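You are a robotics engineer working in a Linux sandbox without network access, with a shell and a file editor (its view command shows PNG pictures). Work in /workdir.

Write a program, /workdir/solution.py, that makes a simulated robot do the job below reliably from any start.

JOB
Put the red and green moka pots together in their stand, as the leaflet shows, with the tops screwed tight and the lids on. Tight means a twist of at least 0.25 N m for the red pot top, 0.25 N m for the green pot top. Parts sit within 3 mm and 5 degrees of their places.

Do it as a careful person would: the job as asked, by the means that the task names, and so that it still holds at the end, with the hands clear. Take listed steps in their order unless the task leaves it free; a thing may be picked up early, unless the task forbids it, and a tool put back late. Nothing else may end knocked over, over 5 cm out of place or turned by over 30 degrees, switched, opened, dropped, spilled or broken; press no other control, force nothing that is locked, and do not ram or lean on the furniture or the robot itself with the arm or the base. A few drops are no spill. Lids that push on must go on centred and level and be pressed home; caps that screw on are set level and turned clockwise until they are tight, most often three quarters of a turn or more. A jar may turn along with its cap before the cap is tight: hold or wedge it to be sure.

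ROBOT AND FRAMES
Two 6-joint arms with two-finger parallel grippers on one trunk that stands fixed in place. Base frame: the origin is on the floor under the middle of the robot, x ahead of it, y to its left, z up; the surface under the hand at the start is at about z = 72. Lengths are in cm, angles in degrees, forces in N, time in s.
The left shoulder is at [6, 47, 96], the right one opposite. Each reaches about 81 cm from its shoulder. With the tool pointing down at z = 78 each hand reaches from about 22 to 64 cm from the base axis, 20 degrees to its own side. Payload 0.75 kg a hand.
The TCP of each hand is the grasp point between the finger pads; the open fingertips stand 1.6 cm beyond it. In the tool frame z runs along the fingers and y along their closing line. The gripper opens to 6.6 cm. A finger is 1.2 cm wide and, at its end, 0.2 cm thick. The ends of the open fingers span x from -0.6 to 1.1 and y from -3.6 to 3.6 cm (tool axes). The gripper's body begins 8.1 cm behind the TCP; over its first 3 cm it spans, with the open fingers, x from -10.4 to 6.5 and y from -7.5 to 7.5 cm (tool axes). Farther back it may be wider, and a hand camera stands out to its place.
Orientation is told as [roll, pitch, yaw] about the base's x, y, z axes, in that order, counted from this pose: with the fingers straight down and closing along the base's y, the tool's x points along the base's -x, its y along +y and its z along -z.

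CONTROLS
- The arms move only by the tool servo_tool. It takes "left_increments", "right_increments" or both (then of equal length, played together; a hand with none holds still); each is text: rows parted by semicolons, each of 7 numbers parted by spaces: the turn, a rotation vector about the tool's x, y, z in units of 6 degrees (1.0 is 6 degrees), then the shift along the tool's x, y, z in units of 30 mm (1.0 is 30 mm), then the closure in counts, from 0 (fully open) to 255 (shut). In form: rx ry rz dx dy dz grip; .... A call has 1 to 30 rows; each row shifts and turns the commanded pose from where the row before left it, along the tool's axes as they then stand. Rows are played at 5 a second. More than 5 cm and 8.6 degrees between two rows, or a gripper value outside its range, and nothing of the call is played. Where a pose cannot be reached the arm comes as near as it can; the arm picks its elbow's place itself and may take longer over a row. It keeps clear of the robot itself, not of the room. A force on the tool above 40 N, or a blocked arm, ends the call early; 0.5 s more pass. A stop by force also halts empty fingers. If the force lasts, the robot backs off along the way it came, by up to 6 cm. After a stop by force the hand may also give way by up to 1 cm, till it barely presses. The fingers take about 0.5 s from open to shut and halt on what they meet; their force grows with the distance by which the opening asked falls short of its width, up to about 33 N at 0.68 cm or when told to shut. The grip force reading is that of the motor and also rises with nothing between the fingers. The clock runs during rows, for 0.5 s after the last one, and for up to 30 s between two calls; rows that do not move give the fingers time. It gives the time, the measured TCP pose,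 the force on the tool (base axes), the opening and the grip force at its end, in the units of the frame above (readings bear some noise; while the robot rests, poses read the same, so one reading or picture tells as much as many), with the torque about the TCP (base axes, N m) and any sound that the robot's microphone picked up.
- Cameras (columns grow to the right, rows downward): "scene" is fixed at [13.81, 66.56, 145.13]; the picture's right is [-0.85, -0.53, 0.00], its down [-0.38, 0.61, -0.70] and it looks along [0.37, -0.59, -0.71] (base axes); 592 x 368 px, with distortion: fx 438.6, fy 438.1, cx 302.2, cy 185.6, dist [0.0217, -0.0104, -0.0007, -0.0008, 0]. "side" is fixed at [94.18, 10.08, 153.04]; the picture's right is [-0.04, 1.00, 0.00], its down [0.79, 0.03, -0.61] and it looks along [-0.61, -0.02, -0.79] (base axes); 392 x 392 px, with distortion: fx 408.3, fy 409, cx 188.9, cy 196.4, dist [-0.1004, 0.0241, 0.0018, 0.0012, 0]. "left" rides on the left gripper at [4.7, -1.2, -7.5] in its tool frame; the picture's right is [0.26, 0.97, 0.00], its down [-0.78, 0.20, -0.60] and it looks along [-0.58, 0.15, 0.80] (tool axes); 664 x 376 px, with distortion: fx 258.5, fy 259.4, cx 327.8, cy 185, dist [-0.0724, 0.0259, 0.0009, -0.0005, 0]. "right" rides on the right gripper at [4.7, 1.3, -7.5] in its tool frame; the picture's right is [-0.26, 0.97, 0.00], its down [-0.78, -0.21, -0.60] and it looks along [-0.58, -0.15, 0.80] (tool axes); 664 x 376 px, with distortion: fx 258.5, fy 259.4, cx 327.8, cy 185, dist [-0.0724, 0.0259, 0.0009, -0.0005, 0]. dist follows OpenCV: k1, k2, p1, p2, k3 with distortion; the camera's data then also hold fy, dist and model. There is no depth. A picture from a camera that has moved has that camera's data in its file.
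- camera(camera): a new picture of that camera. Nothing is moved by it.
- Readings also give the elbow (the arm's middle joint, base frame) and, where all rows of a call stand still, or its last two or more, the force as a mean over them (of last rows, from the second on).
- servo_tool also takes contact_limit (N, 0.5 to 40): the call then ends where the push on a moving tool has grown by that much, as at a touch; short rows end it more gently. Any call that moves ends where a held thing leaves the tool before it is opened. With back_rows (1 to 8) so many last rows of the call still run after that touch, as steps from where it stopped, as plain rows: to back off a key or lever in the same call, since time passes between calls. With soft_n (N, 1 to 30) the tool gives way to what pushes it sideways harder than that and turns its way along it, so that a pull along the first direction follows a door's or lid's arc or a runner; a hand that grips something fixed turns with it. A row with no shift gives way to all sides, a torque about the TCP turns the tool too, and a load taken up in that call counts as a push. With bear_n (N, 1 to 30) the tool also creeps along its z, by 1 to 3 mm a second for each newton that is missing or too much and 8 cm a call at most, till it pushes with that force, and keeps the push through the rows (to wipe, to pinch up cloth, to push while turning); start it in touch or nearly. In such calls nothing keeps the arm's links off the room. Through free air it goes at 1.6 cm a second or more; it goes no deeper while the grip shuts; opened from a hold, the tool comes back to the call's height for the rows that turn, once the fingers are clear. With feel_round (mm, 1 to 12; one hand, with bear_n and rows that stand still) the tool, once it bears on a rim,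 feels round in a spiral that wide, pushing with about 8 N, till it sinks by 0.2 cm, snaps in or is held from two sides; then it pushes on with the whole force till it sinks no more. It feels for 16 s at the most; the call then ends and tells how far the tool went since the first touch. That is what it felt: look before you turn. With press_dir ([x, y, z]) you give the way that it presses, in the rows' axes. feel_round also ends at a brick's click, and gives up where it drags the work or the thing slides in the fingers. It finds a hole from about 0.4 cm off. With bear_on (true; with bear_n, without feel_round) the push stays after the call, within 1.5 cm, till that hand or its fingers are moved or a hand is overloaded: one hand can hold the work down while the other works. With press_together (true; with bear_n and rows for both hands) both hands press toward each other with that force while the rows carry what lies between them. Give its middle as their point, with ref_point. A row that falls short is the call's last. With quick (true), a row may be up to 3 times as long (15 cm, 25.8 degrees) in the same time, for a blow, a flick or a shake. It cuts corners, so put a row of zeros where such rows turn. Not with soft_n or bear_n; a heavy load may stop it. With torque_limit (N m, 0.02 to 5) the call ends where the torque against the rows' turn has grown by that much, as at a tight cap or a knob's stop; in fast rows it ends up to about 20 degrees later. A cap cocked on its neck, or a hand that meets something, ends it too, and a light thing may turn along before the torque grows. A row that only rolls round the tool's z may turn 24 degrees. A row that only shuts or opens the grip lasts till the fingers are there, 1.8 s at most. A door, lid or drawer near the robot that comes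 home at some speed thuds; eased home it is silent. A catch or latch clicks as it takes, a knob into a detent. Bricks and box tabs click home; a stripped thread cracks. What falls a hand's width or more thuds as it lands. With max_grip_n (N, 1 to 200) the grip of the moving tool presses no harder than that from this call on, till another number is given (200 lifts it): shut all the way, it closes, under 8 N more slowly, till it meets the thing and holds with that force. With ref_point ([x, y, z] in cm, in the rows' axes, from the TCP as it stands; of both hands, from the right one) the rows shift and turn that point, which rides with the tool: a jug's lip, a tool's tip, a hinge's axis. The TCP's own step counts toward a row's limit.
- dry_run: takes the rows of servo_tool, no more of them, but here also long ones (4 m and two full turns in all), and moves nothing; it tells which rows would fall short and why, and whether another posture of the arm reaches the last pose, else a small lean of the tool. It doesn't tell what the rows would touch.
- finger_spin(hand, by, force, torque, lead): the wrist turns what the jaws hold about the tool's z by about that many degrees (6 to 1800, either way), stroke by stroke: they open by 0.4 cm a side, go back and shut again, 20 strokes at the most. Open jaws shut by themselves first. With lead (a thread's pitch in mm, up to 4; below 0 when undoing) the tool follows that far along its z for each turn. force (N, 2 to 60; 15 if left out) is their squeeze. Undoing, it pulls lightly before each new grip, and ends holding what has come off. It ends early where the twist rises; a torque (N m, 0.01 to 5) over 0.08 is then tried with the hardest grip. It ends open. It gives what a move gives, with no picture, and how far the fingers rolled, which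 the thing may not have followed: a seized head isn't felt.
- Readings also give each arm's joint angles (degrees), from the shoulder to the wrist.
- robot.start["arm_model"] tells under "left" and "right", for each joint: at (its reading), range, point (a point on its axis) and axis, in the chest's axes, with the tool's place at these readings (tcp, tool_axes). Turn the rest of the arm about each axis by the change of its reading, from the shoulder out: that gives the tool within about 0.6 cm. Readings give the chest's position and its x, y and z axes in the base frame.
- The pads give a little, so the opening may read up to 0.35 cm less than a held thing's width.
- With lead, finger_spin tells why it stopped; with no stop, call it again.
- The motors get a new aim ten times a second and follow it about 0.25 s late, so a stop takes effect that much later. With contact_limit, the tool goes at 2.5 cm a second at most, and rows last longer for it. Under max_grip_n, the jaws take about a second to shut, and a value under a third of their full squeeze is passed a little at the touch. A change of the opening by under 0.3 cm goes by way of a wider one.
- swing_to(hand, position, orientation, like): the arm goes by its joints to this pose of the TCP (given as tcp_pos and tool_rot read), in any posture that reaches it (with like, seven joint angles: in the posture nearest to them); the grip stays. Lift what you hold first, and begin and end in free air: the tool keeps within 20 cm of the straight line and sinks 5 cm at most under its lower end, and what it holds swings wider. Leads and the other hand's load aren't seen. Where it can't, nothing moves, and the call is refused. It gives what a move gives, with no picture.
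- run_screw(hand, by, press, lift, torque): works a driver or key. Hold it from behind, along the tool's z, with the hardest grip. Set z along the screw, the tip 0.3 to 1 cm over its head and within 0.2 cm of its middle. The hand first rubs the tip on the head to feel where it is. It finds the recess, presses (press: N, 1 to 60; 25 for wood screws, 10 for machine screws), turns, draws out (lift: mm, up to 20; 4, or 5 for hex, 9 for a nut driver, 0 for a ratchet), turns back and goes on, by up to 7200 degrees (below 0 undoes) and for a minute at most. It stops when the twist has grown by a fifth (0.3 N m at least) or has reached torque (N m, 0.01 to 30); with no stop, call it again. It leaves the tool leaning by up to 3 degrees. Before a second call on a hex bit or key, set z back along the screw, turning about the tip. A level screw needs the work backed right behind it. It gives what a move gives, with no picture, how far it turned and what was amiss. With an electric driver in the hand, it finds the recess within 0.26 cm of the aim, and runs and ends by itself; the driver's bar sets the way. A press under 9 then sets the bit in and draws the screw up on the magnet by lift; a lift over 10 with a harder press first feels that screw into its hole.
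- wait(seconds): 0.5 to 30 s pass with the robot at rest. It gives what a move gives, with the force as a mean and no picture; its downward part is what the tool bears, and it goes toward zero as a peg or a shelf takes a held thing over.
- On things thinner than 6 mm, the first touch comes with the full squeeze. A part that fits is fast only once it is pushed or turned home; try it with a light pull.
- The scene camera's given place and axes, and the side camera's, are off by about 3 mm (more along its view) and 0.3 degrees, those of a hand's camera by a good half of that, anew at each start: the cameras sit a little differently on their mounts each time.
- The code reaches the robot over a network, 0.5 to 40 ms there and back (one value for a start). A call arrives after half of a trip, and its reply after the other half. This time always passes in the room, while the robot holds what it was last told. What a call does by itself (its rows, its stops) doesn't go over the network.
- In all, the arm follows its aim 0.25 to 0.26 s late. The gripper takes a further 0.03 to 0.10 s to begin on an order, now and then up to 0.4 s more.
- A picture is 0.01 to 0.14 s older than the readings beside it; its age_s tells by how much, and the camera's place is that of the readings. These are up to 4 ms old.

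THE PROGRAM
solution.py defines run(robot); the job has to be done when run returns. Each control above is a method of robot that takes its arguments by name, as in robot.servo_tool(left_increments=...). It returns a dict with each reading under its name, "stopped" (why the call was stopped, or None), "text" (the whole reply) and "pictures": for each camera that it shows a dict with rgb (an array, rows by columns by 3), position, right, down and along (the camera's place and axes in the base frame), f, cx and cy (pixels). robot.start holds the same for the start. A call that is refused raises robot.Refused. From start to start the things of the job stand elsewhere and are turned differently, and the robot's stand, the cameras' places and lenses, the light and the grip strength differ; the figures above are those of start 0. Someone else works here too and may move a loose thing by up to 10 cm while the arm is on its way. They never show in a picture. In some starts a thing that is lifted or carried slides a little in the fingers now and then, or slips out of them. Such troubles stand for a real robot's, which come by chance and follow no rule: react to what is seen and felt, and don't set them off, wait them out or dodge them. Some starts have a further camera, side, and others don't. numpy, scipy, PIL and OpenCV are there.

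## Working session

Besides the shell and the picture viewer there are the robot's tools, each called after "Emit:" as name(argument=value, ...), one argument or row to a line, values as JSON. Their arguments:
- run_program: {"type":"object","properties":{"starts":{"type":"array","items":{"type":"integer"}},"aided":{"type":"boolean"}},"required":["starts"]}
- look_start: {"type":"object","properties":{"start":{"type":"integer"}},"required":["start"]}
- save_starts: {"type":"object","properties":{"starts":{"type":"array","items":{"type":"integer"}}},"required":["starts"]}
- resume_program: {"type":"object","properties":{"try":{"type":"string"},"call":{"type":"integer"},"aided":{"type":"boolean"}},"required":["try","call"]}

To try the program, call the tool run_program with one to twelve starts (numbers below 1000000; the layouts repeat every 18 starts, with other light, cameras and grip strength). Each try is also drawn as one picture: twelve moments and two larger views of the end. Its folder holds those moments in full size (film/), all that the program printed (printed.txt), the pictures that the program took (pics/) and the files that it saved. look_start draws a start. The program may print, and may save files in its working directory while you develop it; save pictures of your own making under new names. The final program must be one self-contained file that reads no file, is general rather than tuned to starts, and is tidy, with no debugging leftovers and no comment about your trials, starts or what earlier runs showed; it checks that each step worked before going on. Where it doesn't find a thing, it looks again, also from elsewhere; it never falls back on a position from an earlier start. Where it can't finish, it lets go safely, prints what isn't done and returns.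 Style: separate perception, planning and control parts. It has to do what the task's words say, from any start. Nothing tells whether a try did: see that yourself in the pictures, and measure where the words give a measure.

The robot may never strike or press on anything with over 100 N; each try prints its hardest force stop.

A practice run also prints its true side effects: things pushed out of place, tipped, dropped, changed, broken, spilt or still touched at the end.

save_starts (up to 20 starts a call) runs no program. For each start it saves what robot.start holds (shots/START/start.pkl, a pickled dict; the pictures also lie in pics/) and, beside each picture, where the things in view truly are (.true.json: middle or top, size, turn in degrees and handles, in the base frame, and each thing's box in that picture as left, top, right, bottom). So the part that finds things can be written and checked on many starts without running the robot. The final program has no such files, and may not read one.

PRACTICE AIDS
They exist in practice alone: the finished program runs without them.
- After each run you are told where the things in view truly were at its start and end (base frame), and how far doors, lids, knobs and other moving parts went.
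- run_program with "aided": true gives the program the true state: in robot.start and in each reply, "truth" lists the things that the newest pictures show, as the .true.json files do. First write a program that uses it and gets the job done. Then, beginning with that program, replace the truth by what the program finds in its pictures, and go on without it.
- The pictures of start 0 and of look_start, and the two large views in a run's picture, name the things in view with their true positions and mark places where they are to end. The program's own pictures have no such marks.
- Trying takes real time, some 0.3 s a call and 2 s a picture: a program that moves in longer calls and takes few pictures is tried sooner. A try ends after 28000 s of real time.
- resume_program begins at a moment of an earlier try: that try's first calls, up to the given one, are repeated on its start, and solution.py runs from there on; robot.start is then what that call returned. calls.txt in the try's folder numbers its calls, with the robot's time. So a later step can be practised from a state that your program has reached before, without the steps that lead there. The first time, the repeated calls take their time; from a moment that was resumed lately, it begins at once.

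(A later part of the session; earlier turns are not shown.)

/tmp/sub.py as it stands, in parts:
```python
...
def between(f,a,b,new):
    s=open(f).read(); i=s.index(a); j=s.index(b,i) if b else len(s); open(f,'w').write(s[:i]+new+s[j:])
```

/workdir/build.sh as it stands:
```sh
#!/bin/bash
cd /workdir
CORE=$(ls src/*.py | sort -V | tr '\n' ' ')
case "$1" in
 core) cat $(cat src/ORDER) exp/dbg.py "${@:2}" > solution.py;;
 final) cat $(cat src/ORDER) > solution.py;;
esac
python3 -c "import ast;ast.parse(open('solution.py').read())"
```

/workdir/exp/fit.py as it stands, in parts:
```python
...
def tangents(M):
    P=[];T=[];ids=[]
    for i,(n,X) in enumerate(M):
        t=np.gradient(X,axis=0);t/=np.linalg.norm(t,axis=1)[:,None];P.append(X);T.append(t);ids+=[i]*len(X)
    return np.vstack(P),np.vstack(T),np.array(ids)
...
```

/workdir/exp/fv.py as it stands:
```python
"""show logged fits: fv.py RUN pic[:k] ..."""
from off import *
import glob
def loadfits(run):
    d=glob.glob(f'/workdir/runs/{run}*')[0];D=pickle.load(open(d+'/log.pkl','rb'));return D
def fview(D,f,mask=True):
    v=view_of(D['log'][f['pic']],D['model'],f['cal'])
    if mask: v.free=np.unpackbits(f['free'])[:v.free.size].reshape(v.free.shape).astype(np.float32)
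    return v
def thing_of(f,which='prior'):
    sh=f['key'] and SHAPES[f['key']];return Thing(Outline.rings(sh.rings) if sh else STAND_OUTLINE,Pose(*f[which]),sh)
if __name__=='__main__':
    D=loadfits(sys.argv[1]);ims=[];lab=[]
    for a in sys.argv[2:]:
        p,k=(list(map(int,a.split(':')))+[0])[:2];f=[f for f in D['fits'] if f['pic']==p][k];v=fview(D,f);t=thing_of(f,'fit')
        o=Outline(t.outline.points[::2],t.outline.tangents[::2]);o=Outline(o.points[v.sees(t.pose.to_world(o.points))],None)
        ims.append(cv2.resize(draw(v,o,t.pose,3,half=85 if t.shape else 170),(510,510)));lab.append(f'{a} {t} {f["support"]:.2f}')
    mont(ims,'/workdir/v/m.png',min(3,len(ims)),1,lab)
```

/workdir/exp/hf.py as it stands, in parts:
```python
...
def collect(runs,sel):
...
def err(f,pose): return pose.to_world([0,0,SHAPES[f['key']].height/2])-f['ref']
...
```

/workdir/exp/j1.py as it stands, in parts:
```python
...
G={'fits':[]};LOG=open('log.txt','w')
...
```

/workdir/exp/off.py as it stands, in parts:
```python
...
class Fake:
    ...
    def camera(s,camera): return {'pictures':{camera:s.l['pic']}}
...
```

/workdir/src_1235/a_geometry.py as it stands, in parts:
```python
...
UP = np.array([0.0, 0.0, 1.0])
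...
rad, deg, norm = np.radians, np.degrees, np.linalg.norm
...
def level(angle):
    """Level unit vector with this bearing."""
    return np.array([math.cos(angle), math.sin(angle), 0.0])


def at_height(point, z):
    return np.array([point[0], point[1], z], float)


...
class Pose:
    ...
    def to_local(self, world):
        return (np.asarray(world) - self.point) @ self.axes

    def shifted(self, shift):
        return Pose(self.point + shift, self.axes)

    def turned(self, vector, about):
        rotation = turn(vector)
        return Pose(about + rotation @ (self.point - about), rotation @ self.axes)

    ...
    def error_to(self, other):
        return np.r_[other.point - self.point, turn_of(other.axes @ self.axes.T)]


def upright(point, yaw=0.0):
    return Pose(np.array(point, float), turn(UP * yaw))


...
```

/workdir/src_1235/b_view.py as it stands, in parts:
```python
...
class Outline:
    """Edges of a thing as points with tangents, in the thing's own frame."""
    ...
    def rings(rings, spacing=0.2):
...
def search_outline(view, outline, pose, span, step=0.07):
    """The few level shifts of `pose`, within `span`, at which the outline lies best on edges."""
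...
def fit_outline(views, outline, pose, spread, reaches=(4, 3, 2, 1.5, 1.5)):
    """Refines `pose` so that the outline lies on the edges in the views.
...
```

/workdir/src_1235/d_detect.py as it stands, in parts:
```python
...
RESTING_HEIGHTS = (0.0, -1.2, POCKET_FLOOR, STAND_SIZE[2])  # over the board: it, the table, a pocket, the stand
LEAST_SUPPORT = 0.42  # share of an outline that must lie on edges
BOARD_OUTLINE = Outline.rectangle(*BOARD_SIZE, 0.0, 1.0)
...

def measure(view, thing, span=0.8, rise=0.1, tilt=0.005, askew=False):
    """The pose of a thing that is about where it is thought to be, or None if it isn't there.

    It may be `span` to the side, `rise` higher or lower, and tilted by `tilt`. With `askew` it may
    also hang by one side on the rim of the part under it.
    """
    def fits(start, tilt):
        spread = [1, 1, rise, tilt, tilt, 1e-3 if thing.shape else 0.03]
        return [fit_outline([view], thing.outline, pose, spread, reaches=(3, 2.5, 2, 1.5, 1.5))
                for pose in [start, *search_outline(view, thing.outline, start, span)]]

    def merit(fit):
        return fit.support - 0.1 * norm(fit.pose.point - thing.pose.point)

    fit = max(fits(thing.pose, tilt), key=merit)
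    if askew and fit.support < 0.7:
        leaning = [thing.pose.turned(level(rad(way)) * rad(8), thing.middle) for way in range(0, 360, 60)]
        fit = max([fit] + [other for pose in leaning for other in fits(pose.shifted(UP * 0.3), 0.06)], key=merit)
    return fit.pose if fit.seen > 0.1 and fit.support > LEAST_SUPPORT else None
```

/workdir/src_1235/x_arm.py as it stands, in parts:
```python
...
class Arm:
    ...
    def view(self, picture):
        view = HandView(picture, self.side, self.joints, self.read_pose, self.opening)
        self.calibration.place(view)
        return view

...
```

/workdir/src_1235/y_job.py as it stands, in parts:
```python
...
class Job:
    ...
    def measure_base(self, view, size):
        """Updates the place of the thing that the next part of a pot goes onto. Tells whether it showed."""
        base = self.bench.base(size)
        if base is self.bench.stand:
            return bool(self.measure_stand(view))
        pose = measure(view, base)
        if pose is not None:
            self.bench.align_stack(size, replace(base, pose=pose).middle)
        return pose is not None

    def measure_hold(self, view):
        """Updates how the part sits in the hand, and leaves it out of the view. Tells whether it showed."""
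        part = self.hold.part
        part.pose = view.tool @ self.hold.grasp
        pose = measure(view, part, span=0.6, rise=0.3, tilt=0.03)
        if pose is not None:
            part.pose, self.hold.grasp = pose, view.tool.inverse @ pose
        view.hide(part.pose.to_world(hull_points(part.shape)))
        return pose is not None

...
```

```bash
cd /workdir/exp; python3 fv.py 031_start92 67 68 33; grep -B6 -A8 "\[68 " ../runs/031_start92/log.txt | cut -c1-200
```

```text
  sink left -0.08 2 [0.01 0.15] p [57.9  -7.78 79.44] F [-5.0, -3.2, 2.1] M [-0.23, 0.19, 0.01] w 6.21 0.0
  grip (0.0, 15) p [57.97 -7.74 79.24] F [0.8, -1.3, 4.0] M [-0.07, 0.13, 0.02] w 4.68 15.6 
  [67 #252] measure_hold/measure_hold large funnel [58.29 -7.38 73.06] d [0.09 0.03 0.02] tilt [-0.1  0.5] sup 0.95 seen 0.79  | true [57.5 -7.8 73.2] off [ 0.79  0.42 -0.14] t1 y125.0
    grasp [1.72 0.11 5.95] [-20.3   0.3]
  rise 8 [0.09 0.08 1.88] 
== step at call 260 t 323 real 193
  [68 #262] measure_hold/measure_hold large funnel [37.17 -2.27 81.94] d [-0.17 -0.08  0.04] tilt [-0.   0.9] sup 0.47 seen 0.75  | true [36.8 -2.3 81.8] off [0.37 0.03 0.14] t5 y138.0
    grasp [1.87 0.18 5.85] [-20.1   0.4]
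  [68 #262] line_up/measure_base large boiler [40.03 -6.13 74.52] d [0.05 0.01 0.02] tilt [-0.  0.] sup 0.89 seen 0.86  | true [39.3 -6.5 74.7] off [ 0.73  0.37 -0.18] t0 y-97.0
  settle True 5 [ 0.04 -0.05 -2.44] [ 0.17 -0.23 -0.12]
  sink left 0.17 21 [-0.08 -0.16] p [40.08 -6.35 82.59] F [-3.6, -2.3, 7.6] M [-0.23, 0.23, 0.02] w 4.68 15.4
  [69 #290] check_stand/measure_stand stand [40.46  0.03 72.97] d [ 0.08  0.11 -0.03] tilt [ 0. -0.] sup 0.97 seen 0.17  | true [39.7 -0.4 73.2] off [ 0.76  0.43 -0.23] t0 y86.0
  grip (6.279999999999999,) p [40.18 -6.5  82.39] F [1.2, 0.7, 2.9] M [-0.14, 0.24, -0.06] w 6.3 0.0 
  rise 5 [-0.05 -0.15  0.84] 
  [70 #299] put_in_place/let_go large funnel [40.13 -5.97 75.57] d [ 0.01 -0.04  0.08] tilt [-0.2  0.3] sup 0.77 seen 1.00  | true [39.4 -6.3 75.7] off [ 0.73  0.33 -0.13] t0 y138.0
== step at call 299 t 355 real 215
pick small funnel left lean 21 yaw -45->-50 cost 2.6 spot None
```

View /workdir/v/m.png

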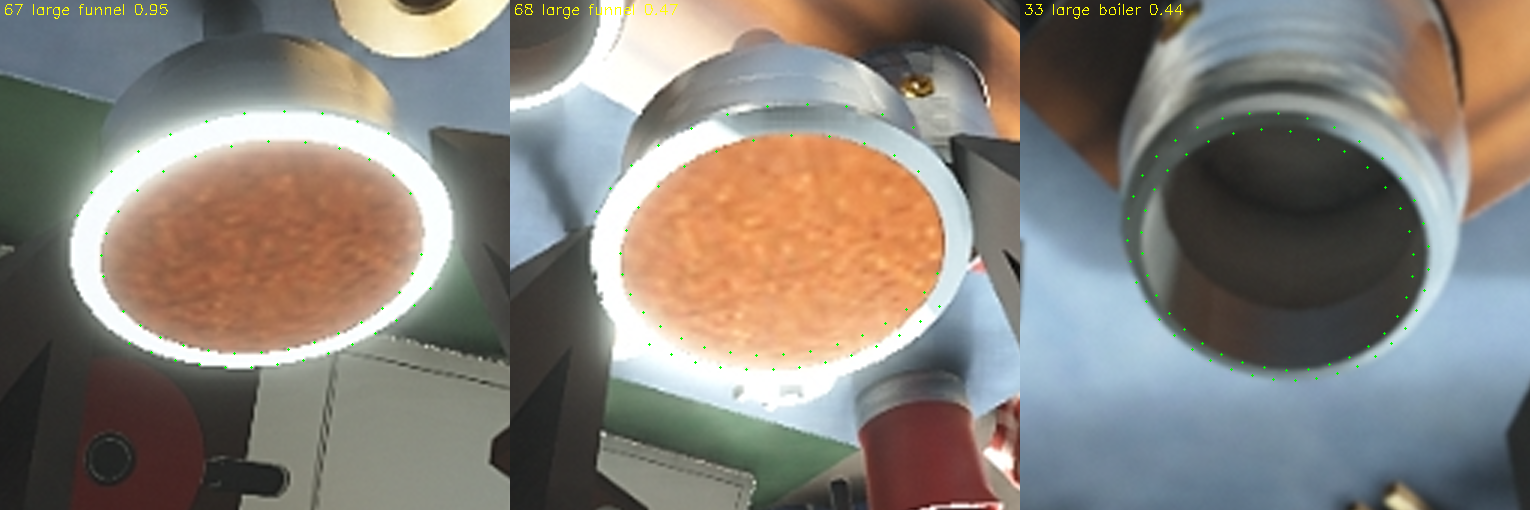

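```bash
cd /workdir; cat > /tmp/e2.py <<'EOF'
import sys; sys.path.insert(0,'exp'); from sub import *
between('src/d_detect.py','def measure(view, thing','','''def measure(view, thing, span=0.8, rise=0.1, tilt=0.005, askew=False):
    """The pose of a thing that is about where it is thought to be, or None if it isn't there.

    It may be `span` to the side, about `rise` higher or lower, and tilted by about `tilt`. With
    `askew` it may also have swung in the fingers, or hang by one side on the rim of the part under it.
    """
    def fits(start, tilt, reaches=(3, 2.5, 2, 1.5, 1.5)):
        spread = [1, 1, rise, tilt, tilt, 1e-3 if thing.shape else 0.03]
        return [fit_outline([view], thing.outline, pose, spread, reaches)
                for pose in [start, *search_outline(view, thing.outline, start, span)]]

    def merit(fit):
        miss = thing.pose.error_to(fit.pose)
        return fit.support - 0.1 * norm(miss[:3]) - 0.2 * norm(miss[3:])

    found = fits(thing.pose, tilt)
    if thing.shape and max(found, key=merit).support < GOOD_SUPPORT:
        for pose in (thing.pose.shifted(UP * rise * share) for share in (-2.6, -1.3, 0.0, 1.3)):
            found += fits(pose, tilt) + fits(pose, tilt, (7, 5, 4, 3, 2, 1.5, 1.5))
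        for way in range(0, 360, 60) if askew else ():
            found += fits(thing.pose.turned(level(rad(way)) * rad(7), thing.middle).shifted(UP * 0.2), 0.06)
    fit = max(found, key=merit)
    return fit.pose if fit.seen > 0.1 and fit.support > LEAST_SUPPORT else None


''')
sub('src/d_detect.py','''LEAST_SUPPORT = 0.42  # share of an outline that must lie on edges''','''LEAST_SUPPORT, GOOD_SUPPORT = 0.42, 0.7  # share of an outline that must, and that should lie on edges''')
EOF
python3 /tmp/e2.py; cd exp; cat > hf3.py <<'EOF'
from hf import *
import hf,off,time
F=collect(sys.argv[1:],lambda f:f['support']<.72)
ALL=[];_f=off.fit_outline
def ff(*a,**k): ALL.append(_f(*a,**k));return ALL[-1]
off.fit_outline=ff
def M(f,thing,**k):
    ALL.clear();r=off.measure(f['view'],thing,**k);x=next((x for x in ALL if x.pose is r),None) or max(ALL,key=lambda x:x.support);return r,x
if __name__=='__main__':
  for ask in (0,1):
    t=time.time();out=[]
    for f in F:
        k=dict(f['kw'])
        if ask and f['who']=='measure_hold': k['askew']=True
        r,x=M(f,thing_of(f),**k);out.append((norm(err(f,x.pose)),x.support,deg(x.pose.tilt)-f['t']['tilt']))
    E,S,T=np.array(out).T
    print(ask,len(F),'%.2fs'%((time.time()-t)/len(F)),'err med %.3f 90%% %.3f'%(np.median(E),np.quantile(E,.9)),'sup med %.2f'%np.median(S),[(f['run'],f['pic'],f['who'][-4:],f['key'][0],float(round(e,2)),float(round(s,2)),int(tt)) for f,e,s,tt in zip(F,E,S,T) if e>.22 or s<.5 or abs(tt)>2.5])
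EOF
python3 hf3.py 031
```

```text
0 166 0.17s err med 0.080 90% 0.190 sup med 0.69 [('100', 77, 'hold', 'top', 0.08, 0.49, 0), ('100', 83, 'hold', 'top', 0.08, 0.48, 0), ('100', 84, 'hold', 'top', 0.24, 0.59, -1), ('102', 65, 'base', 'plate', 0.23, 0.9, 0), ('103', 46, 'base', 'funnel', 0.27, 0.54, 0), ('103', 67, 'base', 'plate', 0.33, 0.81, 0), ('104', 67, 'pick', 'top', 8.76, 0.1, 0), ('104', 79, 'base', 'plate', 0.32, 0.59, 0), ('105', 71, 'base', 'plate', 0.35, 0.76, 0), ('107', 60, 'base', 'plate', 0.27, 0.8, 0), ('108', 69, 'base', 'plate', 0.33, 0.9, 0), ('92', 24, 'pick', 'boiler', 3.84, 0.16, 0), ('92', 68, 'hold', 'funnel', 0.42, 0.57, -3)]
1 166 0.23s err med 0.081 90% 0.186 sup med 0.69 [('100', 77, 'hold', 'top', 0.08, 0.49, 0), ('100', 83, 'hold', 'top', 0.08, 0.48, 0), ('100', 84, 'hold', 'top', 0.24, 0.59, -1), ('102', 44, 'hold', 'gasket', 0.13, 0.69, 3), ('102', 65, 'base', 'plate', 0.23, 0.9, 0), ('103', 46, 'base', 'funnel', 0.27, 0.54, 0), ('103', 67, 'base', 'plate', 0.33, 0.81, 0), ('104', 67, 'pick', 'top', 8.76, 0.1, 0), ('104', 79, 'base', 'plate', 0.32, 0.59, 0), ('105', 71, 'base', 'plate', 0.35, 0.76, 0), ('107', 60, 'base', 'plate', 0.27, 0.8, 0), ('108', 69, 'base', 'plate', 0.33, 0.9, 0), ('92', 24, 'pick', 'boiler', 3.84, 0.16, 0), ('92', 82, 'hold', 'gasket', 0.17, 0.75, 2), ('92', 83, 'hold', 'gasket', 0.16, 0.74, 2)]
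```

```bash
cd /workdir/exp; cat > hf4.py <<'EOF'
import sys;sys.argv=['x','zzz']
from hf3 import *
F=collect(['031'],lambda f:f['key'][0]=='plate' and f['who'] in('measure_base','let_go'))
rng=np.random.default_rng(0)
for who in ('measure_base','let_go'):
 for name,R in dict(own=lambda s:s.rings,gask=lambda s:[(s.radius+.42,.18)],both=lambda s:[*s.rings,(s.radius+.42,.18)],both2=lambda s:[(s.radius+.04,.15),(s.radius+.42,.18)],knob=lambda s:[*s.rings,(s.radius+.42,.18),(.55,1.2)]).items():
    out=[];G=[]
    for f in F:
      if f['who']==who:
       for j in range(3):
        t=thing_of(f);t.outline=Outline.rings(R(t.shape))
        if j: t.pose=upright(at_height(f['ref'],t.pose.point[2])+rng.uniform(-.6,.6,3)*[1,1,.1])
        r,x=M(f,t,**f['kw']);out.append((norm(err(f,x.pose)),x.support,err(f,x.pose)[2]));G.append(f)
    E,S,Z=np.array(out).T
    print(who,name,'err med %.3f 90%% %.3f z %.2f'%(np.median(E),np.quantile(E,.9),np.median(Z)),'sup med %.2f min %.2f'%(np.median(S),S.min()),[(f['run'],f['pic'],float(round(e,2)),float(round(s,2))) for f,e,s in zip(G,E,S) if e>.22 or s<.5])
EOF
python3 hf4.py; python3 fv.py 031_start103 46:1 46 47
```

```text
measure_base own err med 0.139 90% 0.323 z -0.02 sup med 0.76 min 0.50 [('100', 85, 0.39, 0.66), ('100', 85, 0.46, 0.67), ('102', 65, 0.23, 0.9), ('102', 65, 0.24, 0.93), ('103', 67, 0.33, 0.81), ('103', 74, 0.22, 0.8), ('103', 80, 0.24, 0.84), ('104', 79, 0.32, 0.59), ('105', 58, 0.38, 0.99), ('105', 71, 0.35, 0.76), ('105', 71, 0.32, 0.74), ('105', 71, 0.32, 0.74), ('106', 58, 0.26, 0.92), ('107', 60, 0.27, 0.8), ('107', 60, 0.24, 0.76), ('108', 60, 0.24, 0.73), ('108', 69, 0.33, 0.9), ('108', 69, 0.36, 0.93), ('108', 69, 0.29, 0.86)]
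measure_base gask err med 0.110 90% 0.218 z -0.05 sup med 0.80 min 0.55 [('102', 65, 0.33, 0.67), ('103', 67, 0.23, 0.55), ('103', 68, 0.35, 0.62), ('103', 80, 0.23, 0.76), ('107', 69, 0.32, 0.78), ('107', 69, 0.35, 0.8), ('107', 69, 0.33, 0.76)]
measure_base both err med 0.134 90% 0.253 z -0.04 sup med 0.70 min 0.40 [('103', 67, 0.42, 0.4), ('103', 68, 0.29, 0.5), ('104', 60, 0.24, 0.82), ('104', 60, 0.23, 0.81), ('104', 60, 0.23, 0.81), ('105', 71, 0.3, 0.68), ('105', 71, 0.29, 0.71), ('105', 71, 0.25, 0.71), ('107', 60, 0.25, 0.63), ('107', 60, 0.27, 0.63), ('107', 60, 0.27, 0.62)]
measure_base both2 err med 0.121 90% 0.210 z -0.03 sup med 0.72 min 0.41 [('103', 67, 0.34, 0.41), ('103', 67, 0.39, 0.65), ('103', 68, 0.39, 0.51), ('105', 71, 0.23, 0.59), ('107', 69, 0.54, 0.77), ('107', 69, 0.55, 0.77)]
measure_base knob err med 0.121 90% 0.204 z -0.03 sup med 0.67 min 0.42 [('102', 74, 0.41, 0.71), ('103', 67, 0.22, 0.42), ('104', 60, 0.22, 0.75), ('105', 71, 0.23, 0.65), ('105', 71, 0.23, 0.65), ('107', 60, 0.25, 0.57)]
let_go own err med 0.114 90% 0.324 z 0.05 sup med 0.84 min 0.73 [('100', 55, 0.23, 0.86), ('102', 58, 0.35, 0.98), ('102', 58, 0.35, 0.97), ('102', 58, 0.34, 0.98), ('104', 53, 0.32, 0.98), ('104', 53, 0.33, 0.95), ('104', 57, 0.23, 0.88), ('104', 57, 0.24, 0.86), ('108', 53, 0.33, 0.78), ('108', 53, 0.33, 0.83), ('108', 53, 0.31, 0.81)]
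let_go gask err med 0.129 90% 0.177 z -0.07 sup med 0.86 min 0.73 [('101', 55, 0.24, 0.82)]
let_go both err med 0.119 90% 0.182 z -0.06 sup med 0.76 min 0.70 []
let_go both2 err med 0.104 90% 0.162 z -0.03 sup med 0.72 min 0.61 [('101', 55, 0.26, 0.69), ('101', 55, 0.29, 0.68)]
let_go knob err med 0.119 90% 0.182 z -0.06 sup med 0.73 min 0.65 [('106', 51, 0.23, 0.76), ('106', 55, 0.25, 0.74), ('106', 55, 0.25, 0.75)]
```

View /workdir/v/m.png

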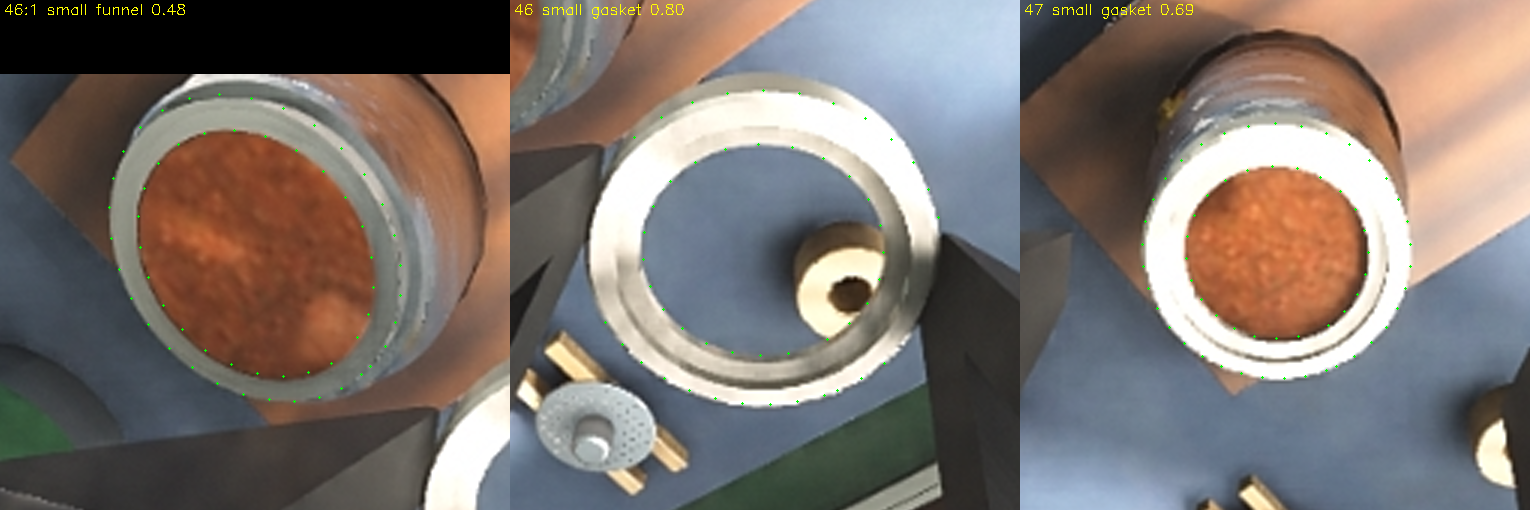

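```bash
cd /workdir; python3 - <<'EOF'
import sys; sys.path.insert(0,'exp'); from sub import *
sub('src/d_detect.py','if thing.shape and max(found','if rise > 0.2 and max(found')
EOF
cd exp; sed -i 's/for who in (.measure_base.,.let_go.)/for who in ("measure_base",)/; s/for j in range(3)/for j in range(6)/' hf4.py; python3 hf4.py
```

```text
measure_base own err med 0.106 90% 0.240 z -0.02 sup med 0.70 min 0.31 [('100', 85, 0.13, 0.44), ('100', 85, 0.47, 0.33), ('102', 74, 0.48, 0.48), ('102', 74, 0.48, 0.6), ('103', 67, 0.9, 0.43), ('103', 67, 0.28, 0.81), ('103', 67, 0.27, 0.81), ('103', 68, 0.34, 0.36), ('103', 74, 0.22, 0.82), ('103', 80, 0.24, 0.85), ('105', 58, 0.29, 0.79), ('92', 95, 0.42, 0.38), ('92', 95, 0.52, 0.39), ('92', 95, 0.58, 0.38), ('92', 95, 0.24, 0.44), ('92', 95, 0.22, 0.41), ('92', 104, 0.51, 0.31), ('92', 104, 0.26, 0.43)]
measure_base gask err med 0.110 90% 0.188 z -0.06 sup med 0.80 min 0.46 [('103', 67, 0.19, 0.46), ('103', 68, 0.35, 0.62), ('103', 80, 0.22, 0.77), ('107', 69, 0.32, 0.78), ('107', 69, 0.34, 0.78), ('107', 69, 0.3, 0.75), ('107', 69, 0.3, 0.73), ('107', 69, 0.3, 0.73), ('107', 69, 0.29, 0.73), ('92', 104, 0.32, 0.58), ('92', 104, 0.32, 0.53)]
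measure_base both err med 0.114 90% 0.181 z -0.03 sup med 0.68 min 0.39 [('101', 71, 0.03, 0.5), ('103', 67, 0.19, 0.39), ('103', 68, 0.34, 0.44), ('104', 60, 0.24, 0.82), ('104', 60, 0.25, 0.82), ('104', 60, 0.26, 0.83), ('104', 60, 0.26, 0.82), ('104', 60, 0.23, 0.82), ('92', 104, 0.17, 0.43)]
measure_base both2 err med 0.110 90% 0.225 z -0.04 sup med 0.70 min 0.35 [('103', 67, 0.18, 0.35), ('103', 67, 0.23, 0.6), ('103', 67, 0.24, 0.63), ('103', 67, 0.28, 0.61), ('103', 67, 0.28, 0.61), ('103', 67, 0.26, 0.59), ('103', 68, 0.35, 0.5), ('103', 74, 0.23, 0.7), ('103', 80, 0.23, 0.68), ('103', 80, 0.22, 0.68), ('107', 69, 0.25, 0.54), ('107', 69, 0.28, 0.68), ('107', 69, 0.25, 0.65), ('107', 69, 0.23, 0.65), ('107', 69, 0.24, 0.64), ('107', 69, 0.29, 0.61)]
measure_base knob err med 0.109 90% 0.187 z -0.02 sup med 0.65 min 0.38 [('101', 71, 0.03, 0.49), ('103', 67, 0.19, 0.38), ('103', 68, 0.34, 0.43), ('104', 60, 0.23, 0.76), ('104', 60, 0.26, 0.76), ('107', 69, 0.22, 0.64), ('92', 95, 0.08, 0.5), ('92', 95, 0.17, 0.5)]
```

```bash
cd /workdir/exp; cat > hf5.py <<'EOF'
import sys;sys.argv=['x','zzz']
from hf3 import *
F=collect(['031'],lambda f:f['key'][0]=='plate' and f['who'] in('measure_base',))
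def facing(o,t,v):
    keep=(o.points[:,:2]*(t.pose.to_local(v.camera.point)-o.points)[:,:2]).sum(1)>0
    return Outline(o.points[keep],o.tangents[keep])
for name,R,B in [('gask',lambda s:[(s.radius+.42,.18)],None),('g.39',lambda s:[(s.radius+.39,.18)],None),('g+bot',lambda s:[(s.radius+.40,.18)],lambda s:[(s.radius+.40,-.6)]),('all',lambda s:[(s.radius+.02,.15),(s.radius+.40,.18)],lambda s:[(s.radius+.40,-.6)]),('both',lambda s:[(s.radius,.15),(s.radius+.40,.18)],None)]:
    rng=np.random.default_rng(0);out=[];G=[]
    for f in F:
       for j in range(6):
        t=thing_of(f);t.outline=Outline.rings(R(t.shape))
        if j: t.pose=upright(at_height(f['ref'],t.pose.point[2])+rng.uniform(-.6,.6,3)*[1,1,.1])
        if B: t.outline+=facing(Outline.rings(B(t.shape)),t,f['view'])
        r,x=M(f,t,**f['kw']);out.append((norm(err(f,x.pose)[:2]),x.support,err(f,x.pose)[2]));G.append(f)
    E,S,Z=np.array(out).T
    print(name,'xy err med %.3f 90%% %.3f z %.2f'%(np.median(E),np.quantile(E,.9),np.median(Z)),'sup med %.2f min %.2f'%(np.median(S),S.min()),[(f['run'],f['pic'],float(round(e,2)),float(round(s,2))) for f,e,s in zip(G,E,S) if e>.2 or s<.5])
EOF
python3 hf5.py
```

```text
gask xy err med 0.090 90% 0.156 z -0.05 sup med 0.80 min 0.46 [('103', 67, 0.15, 0.46), ('103', 68, 0.35, 0.62), ('107', 69, 0.27, 0.78), ('107', 69, 0.29, 0.8), ('107', 69, 0.22, 0.6), ('107', 69, 0.24, 0.71), ('107', 69, 0.26, 0.75), ('107', 69, 0.24, 0.69)]
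g.39 xy err med 0.094 90% 0.191 z 0.01 sup med 0.79 min 0.52 [('103', 67, 0.23, 0.73), ('103', 67, 0.22, 0.74), ('103', 68, 0.37, 0.54), ('107', 69, 0.21, 0.8), ('107', 69, 0.23, 0.81), ('107', 69, 0.21, 0.81), ('92', 104, 0.36, 0.6), ('92', 104, 0.39, 0.59), ('92', 104, 0.21, 0.61), ('92', 104, 0.37, 0.65)]
g+bot xy err med 0.081 90% 0.126 z 0.01 sup med 0.80 min 0.45 [('103', 68, 0.37, 0.45)]
all xy err med 0.087 90% 0.133 z 0.03 sup med 0.69 min 0.35 [('103', 67, 0.18, 0.47), ('103', 68, 0.32, 0.35), ('105', 71, 0.1, 0.5), ('105', 71, 0.12, 0.45)]
both xy err med 0.095 90% 0.140 z 0.02 sup med 0.66 min 0.40 [('101', 71, 0.03, 0.48), ('101', 71, 0.03, 0.49), ('101', 71, 0.0, 0.46), ('101', 71, 0.02, 0.47), ('101', 71, 0.0, 0.44), ('103', 67, 0.18, 0.4), ('103', 68, 0.39, 0.46), ('107', 69, 0.2, 0.78), ('92', 95, 0.05, 0.49), ('92', 95, 0.04, 0.49), ('92', 104, 0.17, 0.48), ('92', 104, 0.13, 0.43)]
```

```bash
cd /workdir; python3 - <<'EOF'
import sys; sys.path.insert(0,'exp'); from sub import *
sub('src/d_detect.py','- 0.2 * norm(miss[3:])','- 0.5 * norm(miss[3:])')
sub('src/d_detect.py','''def measure(view, thing''','''def as_seated(view, part):
    """A seated part with the edges that show it best. A plate, white on white, shows by the gasket round it."""
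    if part.shape.kind != "plate":
        return part
    upper, lower = (Outline.rings([(part.shape.radius + 0.4, z)]) for z in (0.18, -0.6))
    facing = ((part.pose.to_local(view.camera.point) - lower.points) * lower.points)[:, :2].sum(1) > 0
    return replace(part, outline=upper + Outline(lower.points[facing], lower.tangents[facing]))


def measure(view, thing''')
sub('src/y_job.py','pose = measure(view, base)','pose = measure(view, as_seated(view, base), span=1.2)')
sub('src/y_job.py','span=0.6, rise=0.3, tilt=0.03)','span=0.6, rise=0.3, tilt=0.03, askew=True)')
EOF
cd exp; cat > hf6.py <<'EOF'
from hf3 import *
F=collect(sys.argv[1:],lambda f:f['support']<.72 or f['who']=='measure_base');out=[]
for f in F:
    k=dict(f['kw']);t=thing_of(f)
    if f['who']=='measure_hold': k['askew']=True
    if f['who']=='measure_base': k['span']=1.2;t=as_seated(f['view'],t)
    r,x=M(f,t,**k);out.append((norm(err(f,x.pose)),x.support,deg(x.pose.tilt)-f['t']['tilt']))
E,S,T=np.array(out).T
print(len(F),'err med %.3f 90%% %.3f'%(np.median(E),np.quantile(E,.9)),'sup med %.2f'%np.median(S),[(f['run'],f['pic'],f['who'][-4:],f['key'][0],float(round(e,2)),float(round(s,2)),int(tt)) for f,e,s,tt in zip(F,E,S,T) if e>.22 or s<.5 or abs(tt)>2.5])
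EOF
python3 hf6.py 031; cd ..; grep -l -i "slipped\|in the hand as" runs/0[23]*/printed.txt | while read f; do echo $f; grep -v ^calls $f | tr '\n' '|' | cut -c1-420; echo; done
```

```text
235 err med 0.067 90% 0.129 sup med 0.71 [('100', 77, 'hold', 'top', 0.08, 0.49, 0), ('100', 83, 'hold', 'top', 0.08, 0.48, 0), ('100', 84, 'hold', 'top', 0.24, 0.59, -1), ('102', 44, 'hold', 'gasket', 0.13, 0.69, 3), ('103', 46, 'base', 'funnel', 0.12, 0.45, 0), ('104', 67, 'pick', 'top', 8.89, 0.1, 0), ('92', 24, 'pick', 'boiler', 3.8, 0.14, 0), ('92', 82, 'hold', 'gasket', 0.17, 0.75, 2), ('92', 83, 'hold', 'gasket', 0.16, 0.74, 2)]
runs/020_start16/printed.txt
Setback: the large boiler isn't where it was|Setback: the large boiler isn't where it was|Setback: the large boiler isn't where it was|Setback: the large plate isn't in the hand as it was|Setback: the large plate isn't where it was|Setback: the large plate isn't where it was|Setback: the large plate isn't where it was|Setback: the large plate isn't where it was|Setback: the large plate isn't where it was|Setback: the

runs/024_start38/printed.txt
Setback: the large gasket didn't go in|Setback: the large gasket isn't in the hand as it was|Setback: the large gasket didn't stay where it was put|Stopped: the large gasket can't be found|Not done: the large gasket isn't in its place; the large plate isn't in its place; the large top isn't in its place; the large lid isn't in its place; the small gasket isn't in its place; the small plate isn't in its place; the sma

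runs/025_start39/printed.txt
Setback: the small top slipped out of the fingers|Setback: the small top slipped out of the fingers|Setback: the small top slipped out of the fingers|Setback: the small top slipped out of the fingers|Stopped: the small top can't be found|Not done: the large boiler isn't in its place; the large funnel isn't in its place; the large gasket isn't in its place; the large plate isn't in its place; the large top isn't in it

runs/025_start52/printed.txt
Setback: the small top slipped out of the fingers|Stopped: the small top can't be found|Not done: the large boiler isn't in its place; the large funnel isn't in its place; the large gasket isn't in its place; the large plate isn't in its place; the large top isn't in its place; the large lid isn't in its place; the small funnel isn't in its place; the small gasket isn't in its place; the small plate isn't in its plac

runs/026_start52/printed.txt
Setback: the small top slipped out of the fingers|Stopped: the small top can't be found|Not done: the large boiler isn't in its place; the large funnel isn't in its place; the large gasket isn't in its place; the large plate isn't in its place; the large top isn't in its place; the large lid isn't in its place; the small funnel isn't in its place; the small gasket isn't in its place; the small plate isn't in its plac

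runs/028_start74/printed.txt
Setback: the large boiler isn't where it was|Setback: the large boiler slipped in the fingers|Setback: the large boiler slipped in the fingers|Stopped: the large boiler can't be found|Not done: the large boiler isn't in its place; the large funnel isn't in its place; the large gasket isn't in its place; the large plate isn't in its place; the large top isn't in its place; the large lid isn't in its place; the small b

runs/029_start87/printed.txt
Setback: the large boiler slipped in the fingers|Setback: the fingers missed the large boiler|Setback: the large boiler didn't go in|Both pots are put together.|

runs/030_start94/printed.txt
Setback: the small top didn't go in|Setback: the small top isn't in the hand as it was|Both pots are put together.|

runs/030_start99/printed.txt
Setback: the small funnel isn't in the hand as it was|Setback: the large gasket didn't go in|Setback: the small top didn't go in|Both pots are put together.|

runs/031_start100/printed.txt
Setback: the large top slipped in the fingers|Setback: the small top isn't in the hand as it was|Both pots are put together.|
```

```bash
cd /workdir; ./build.sh final; cp -r src src_1300; python3 -m pyflakes solution.py 2>&1 | head; awk 'length>120' solution.py | wc -l; grep -n -i "truth\|debug\|open(\|pickle" solution.py
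```

```text
python3.13: No module named pyflakes
3
```

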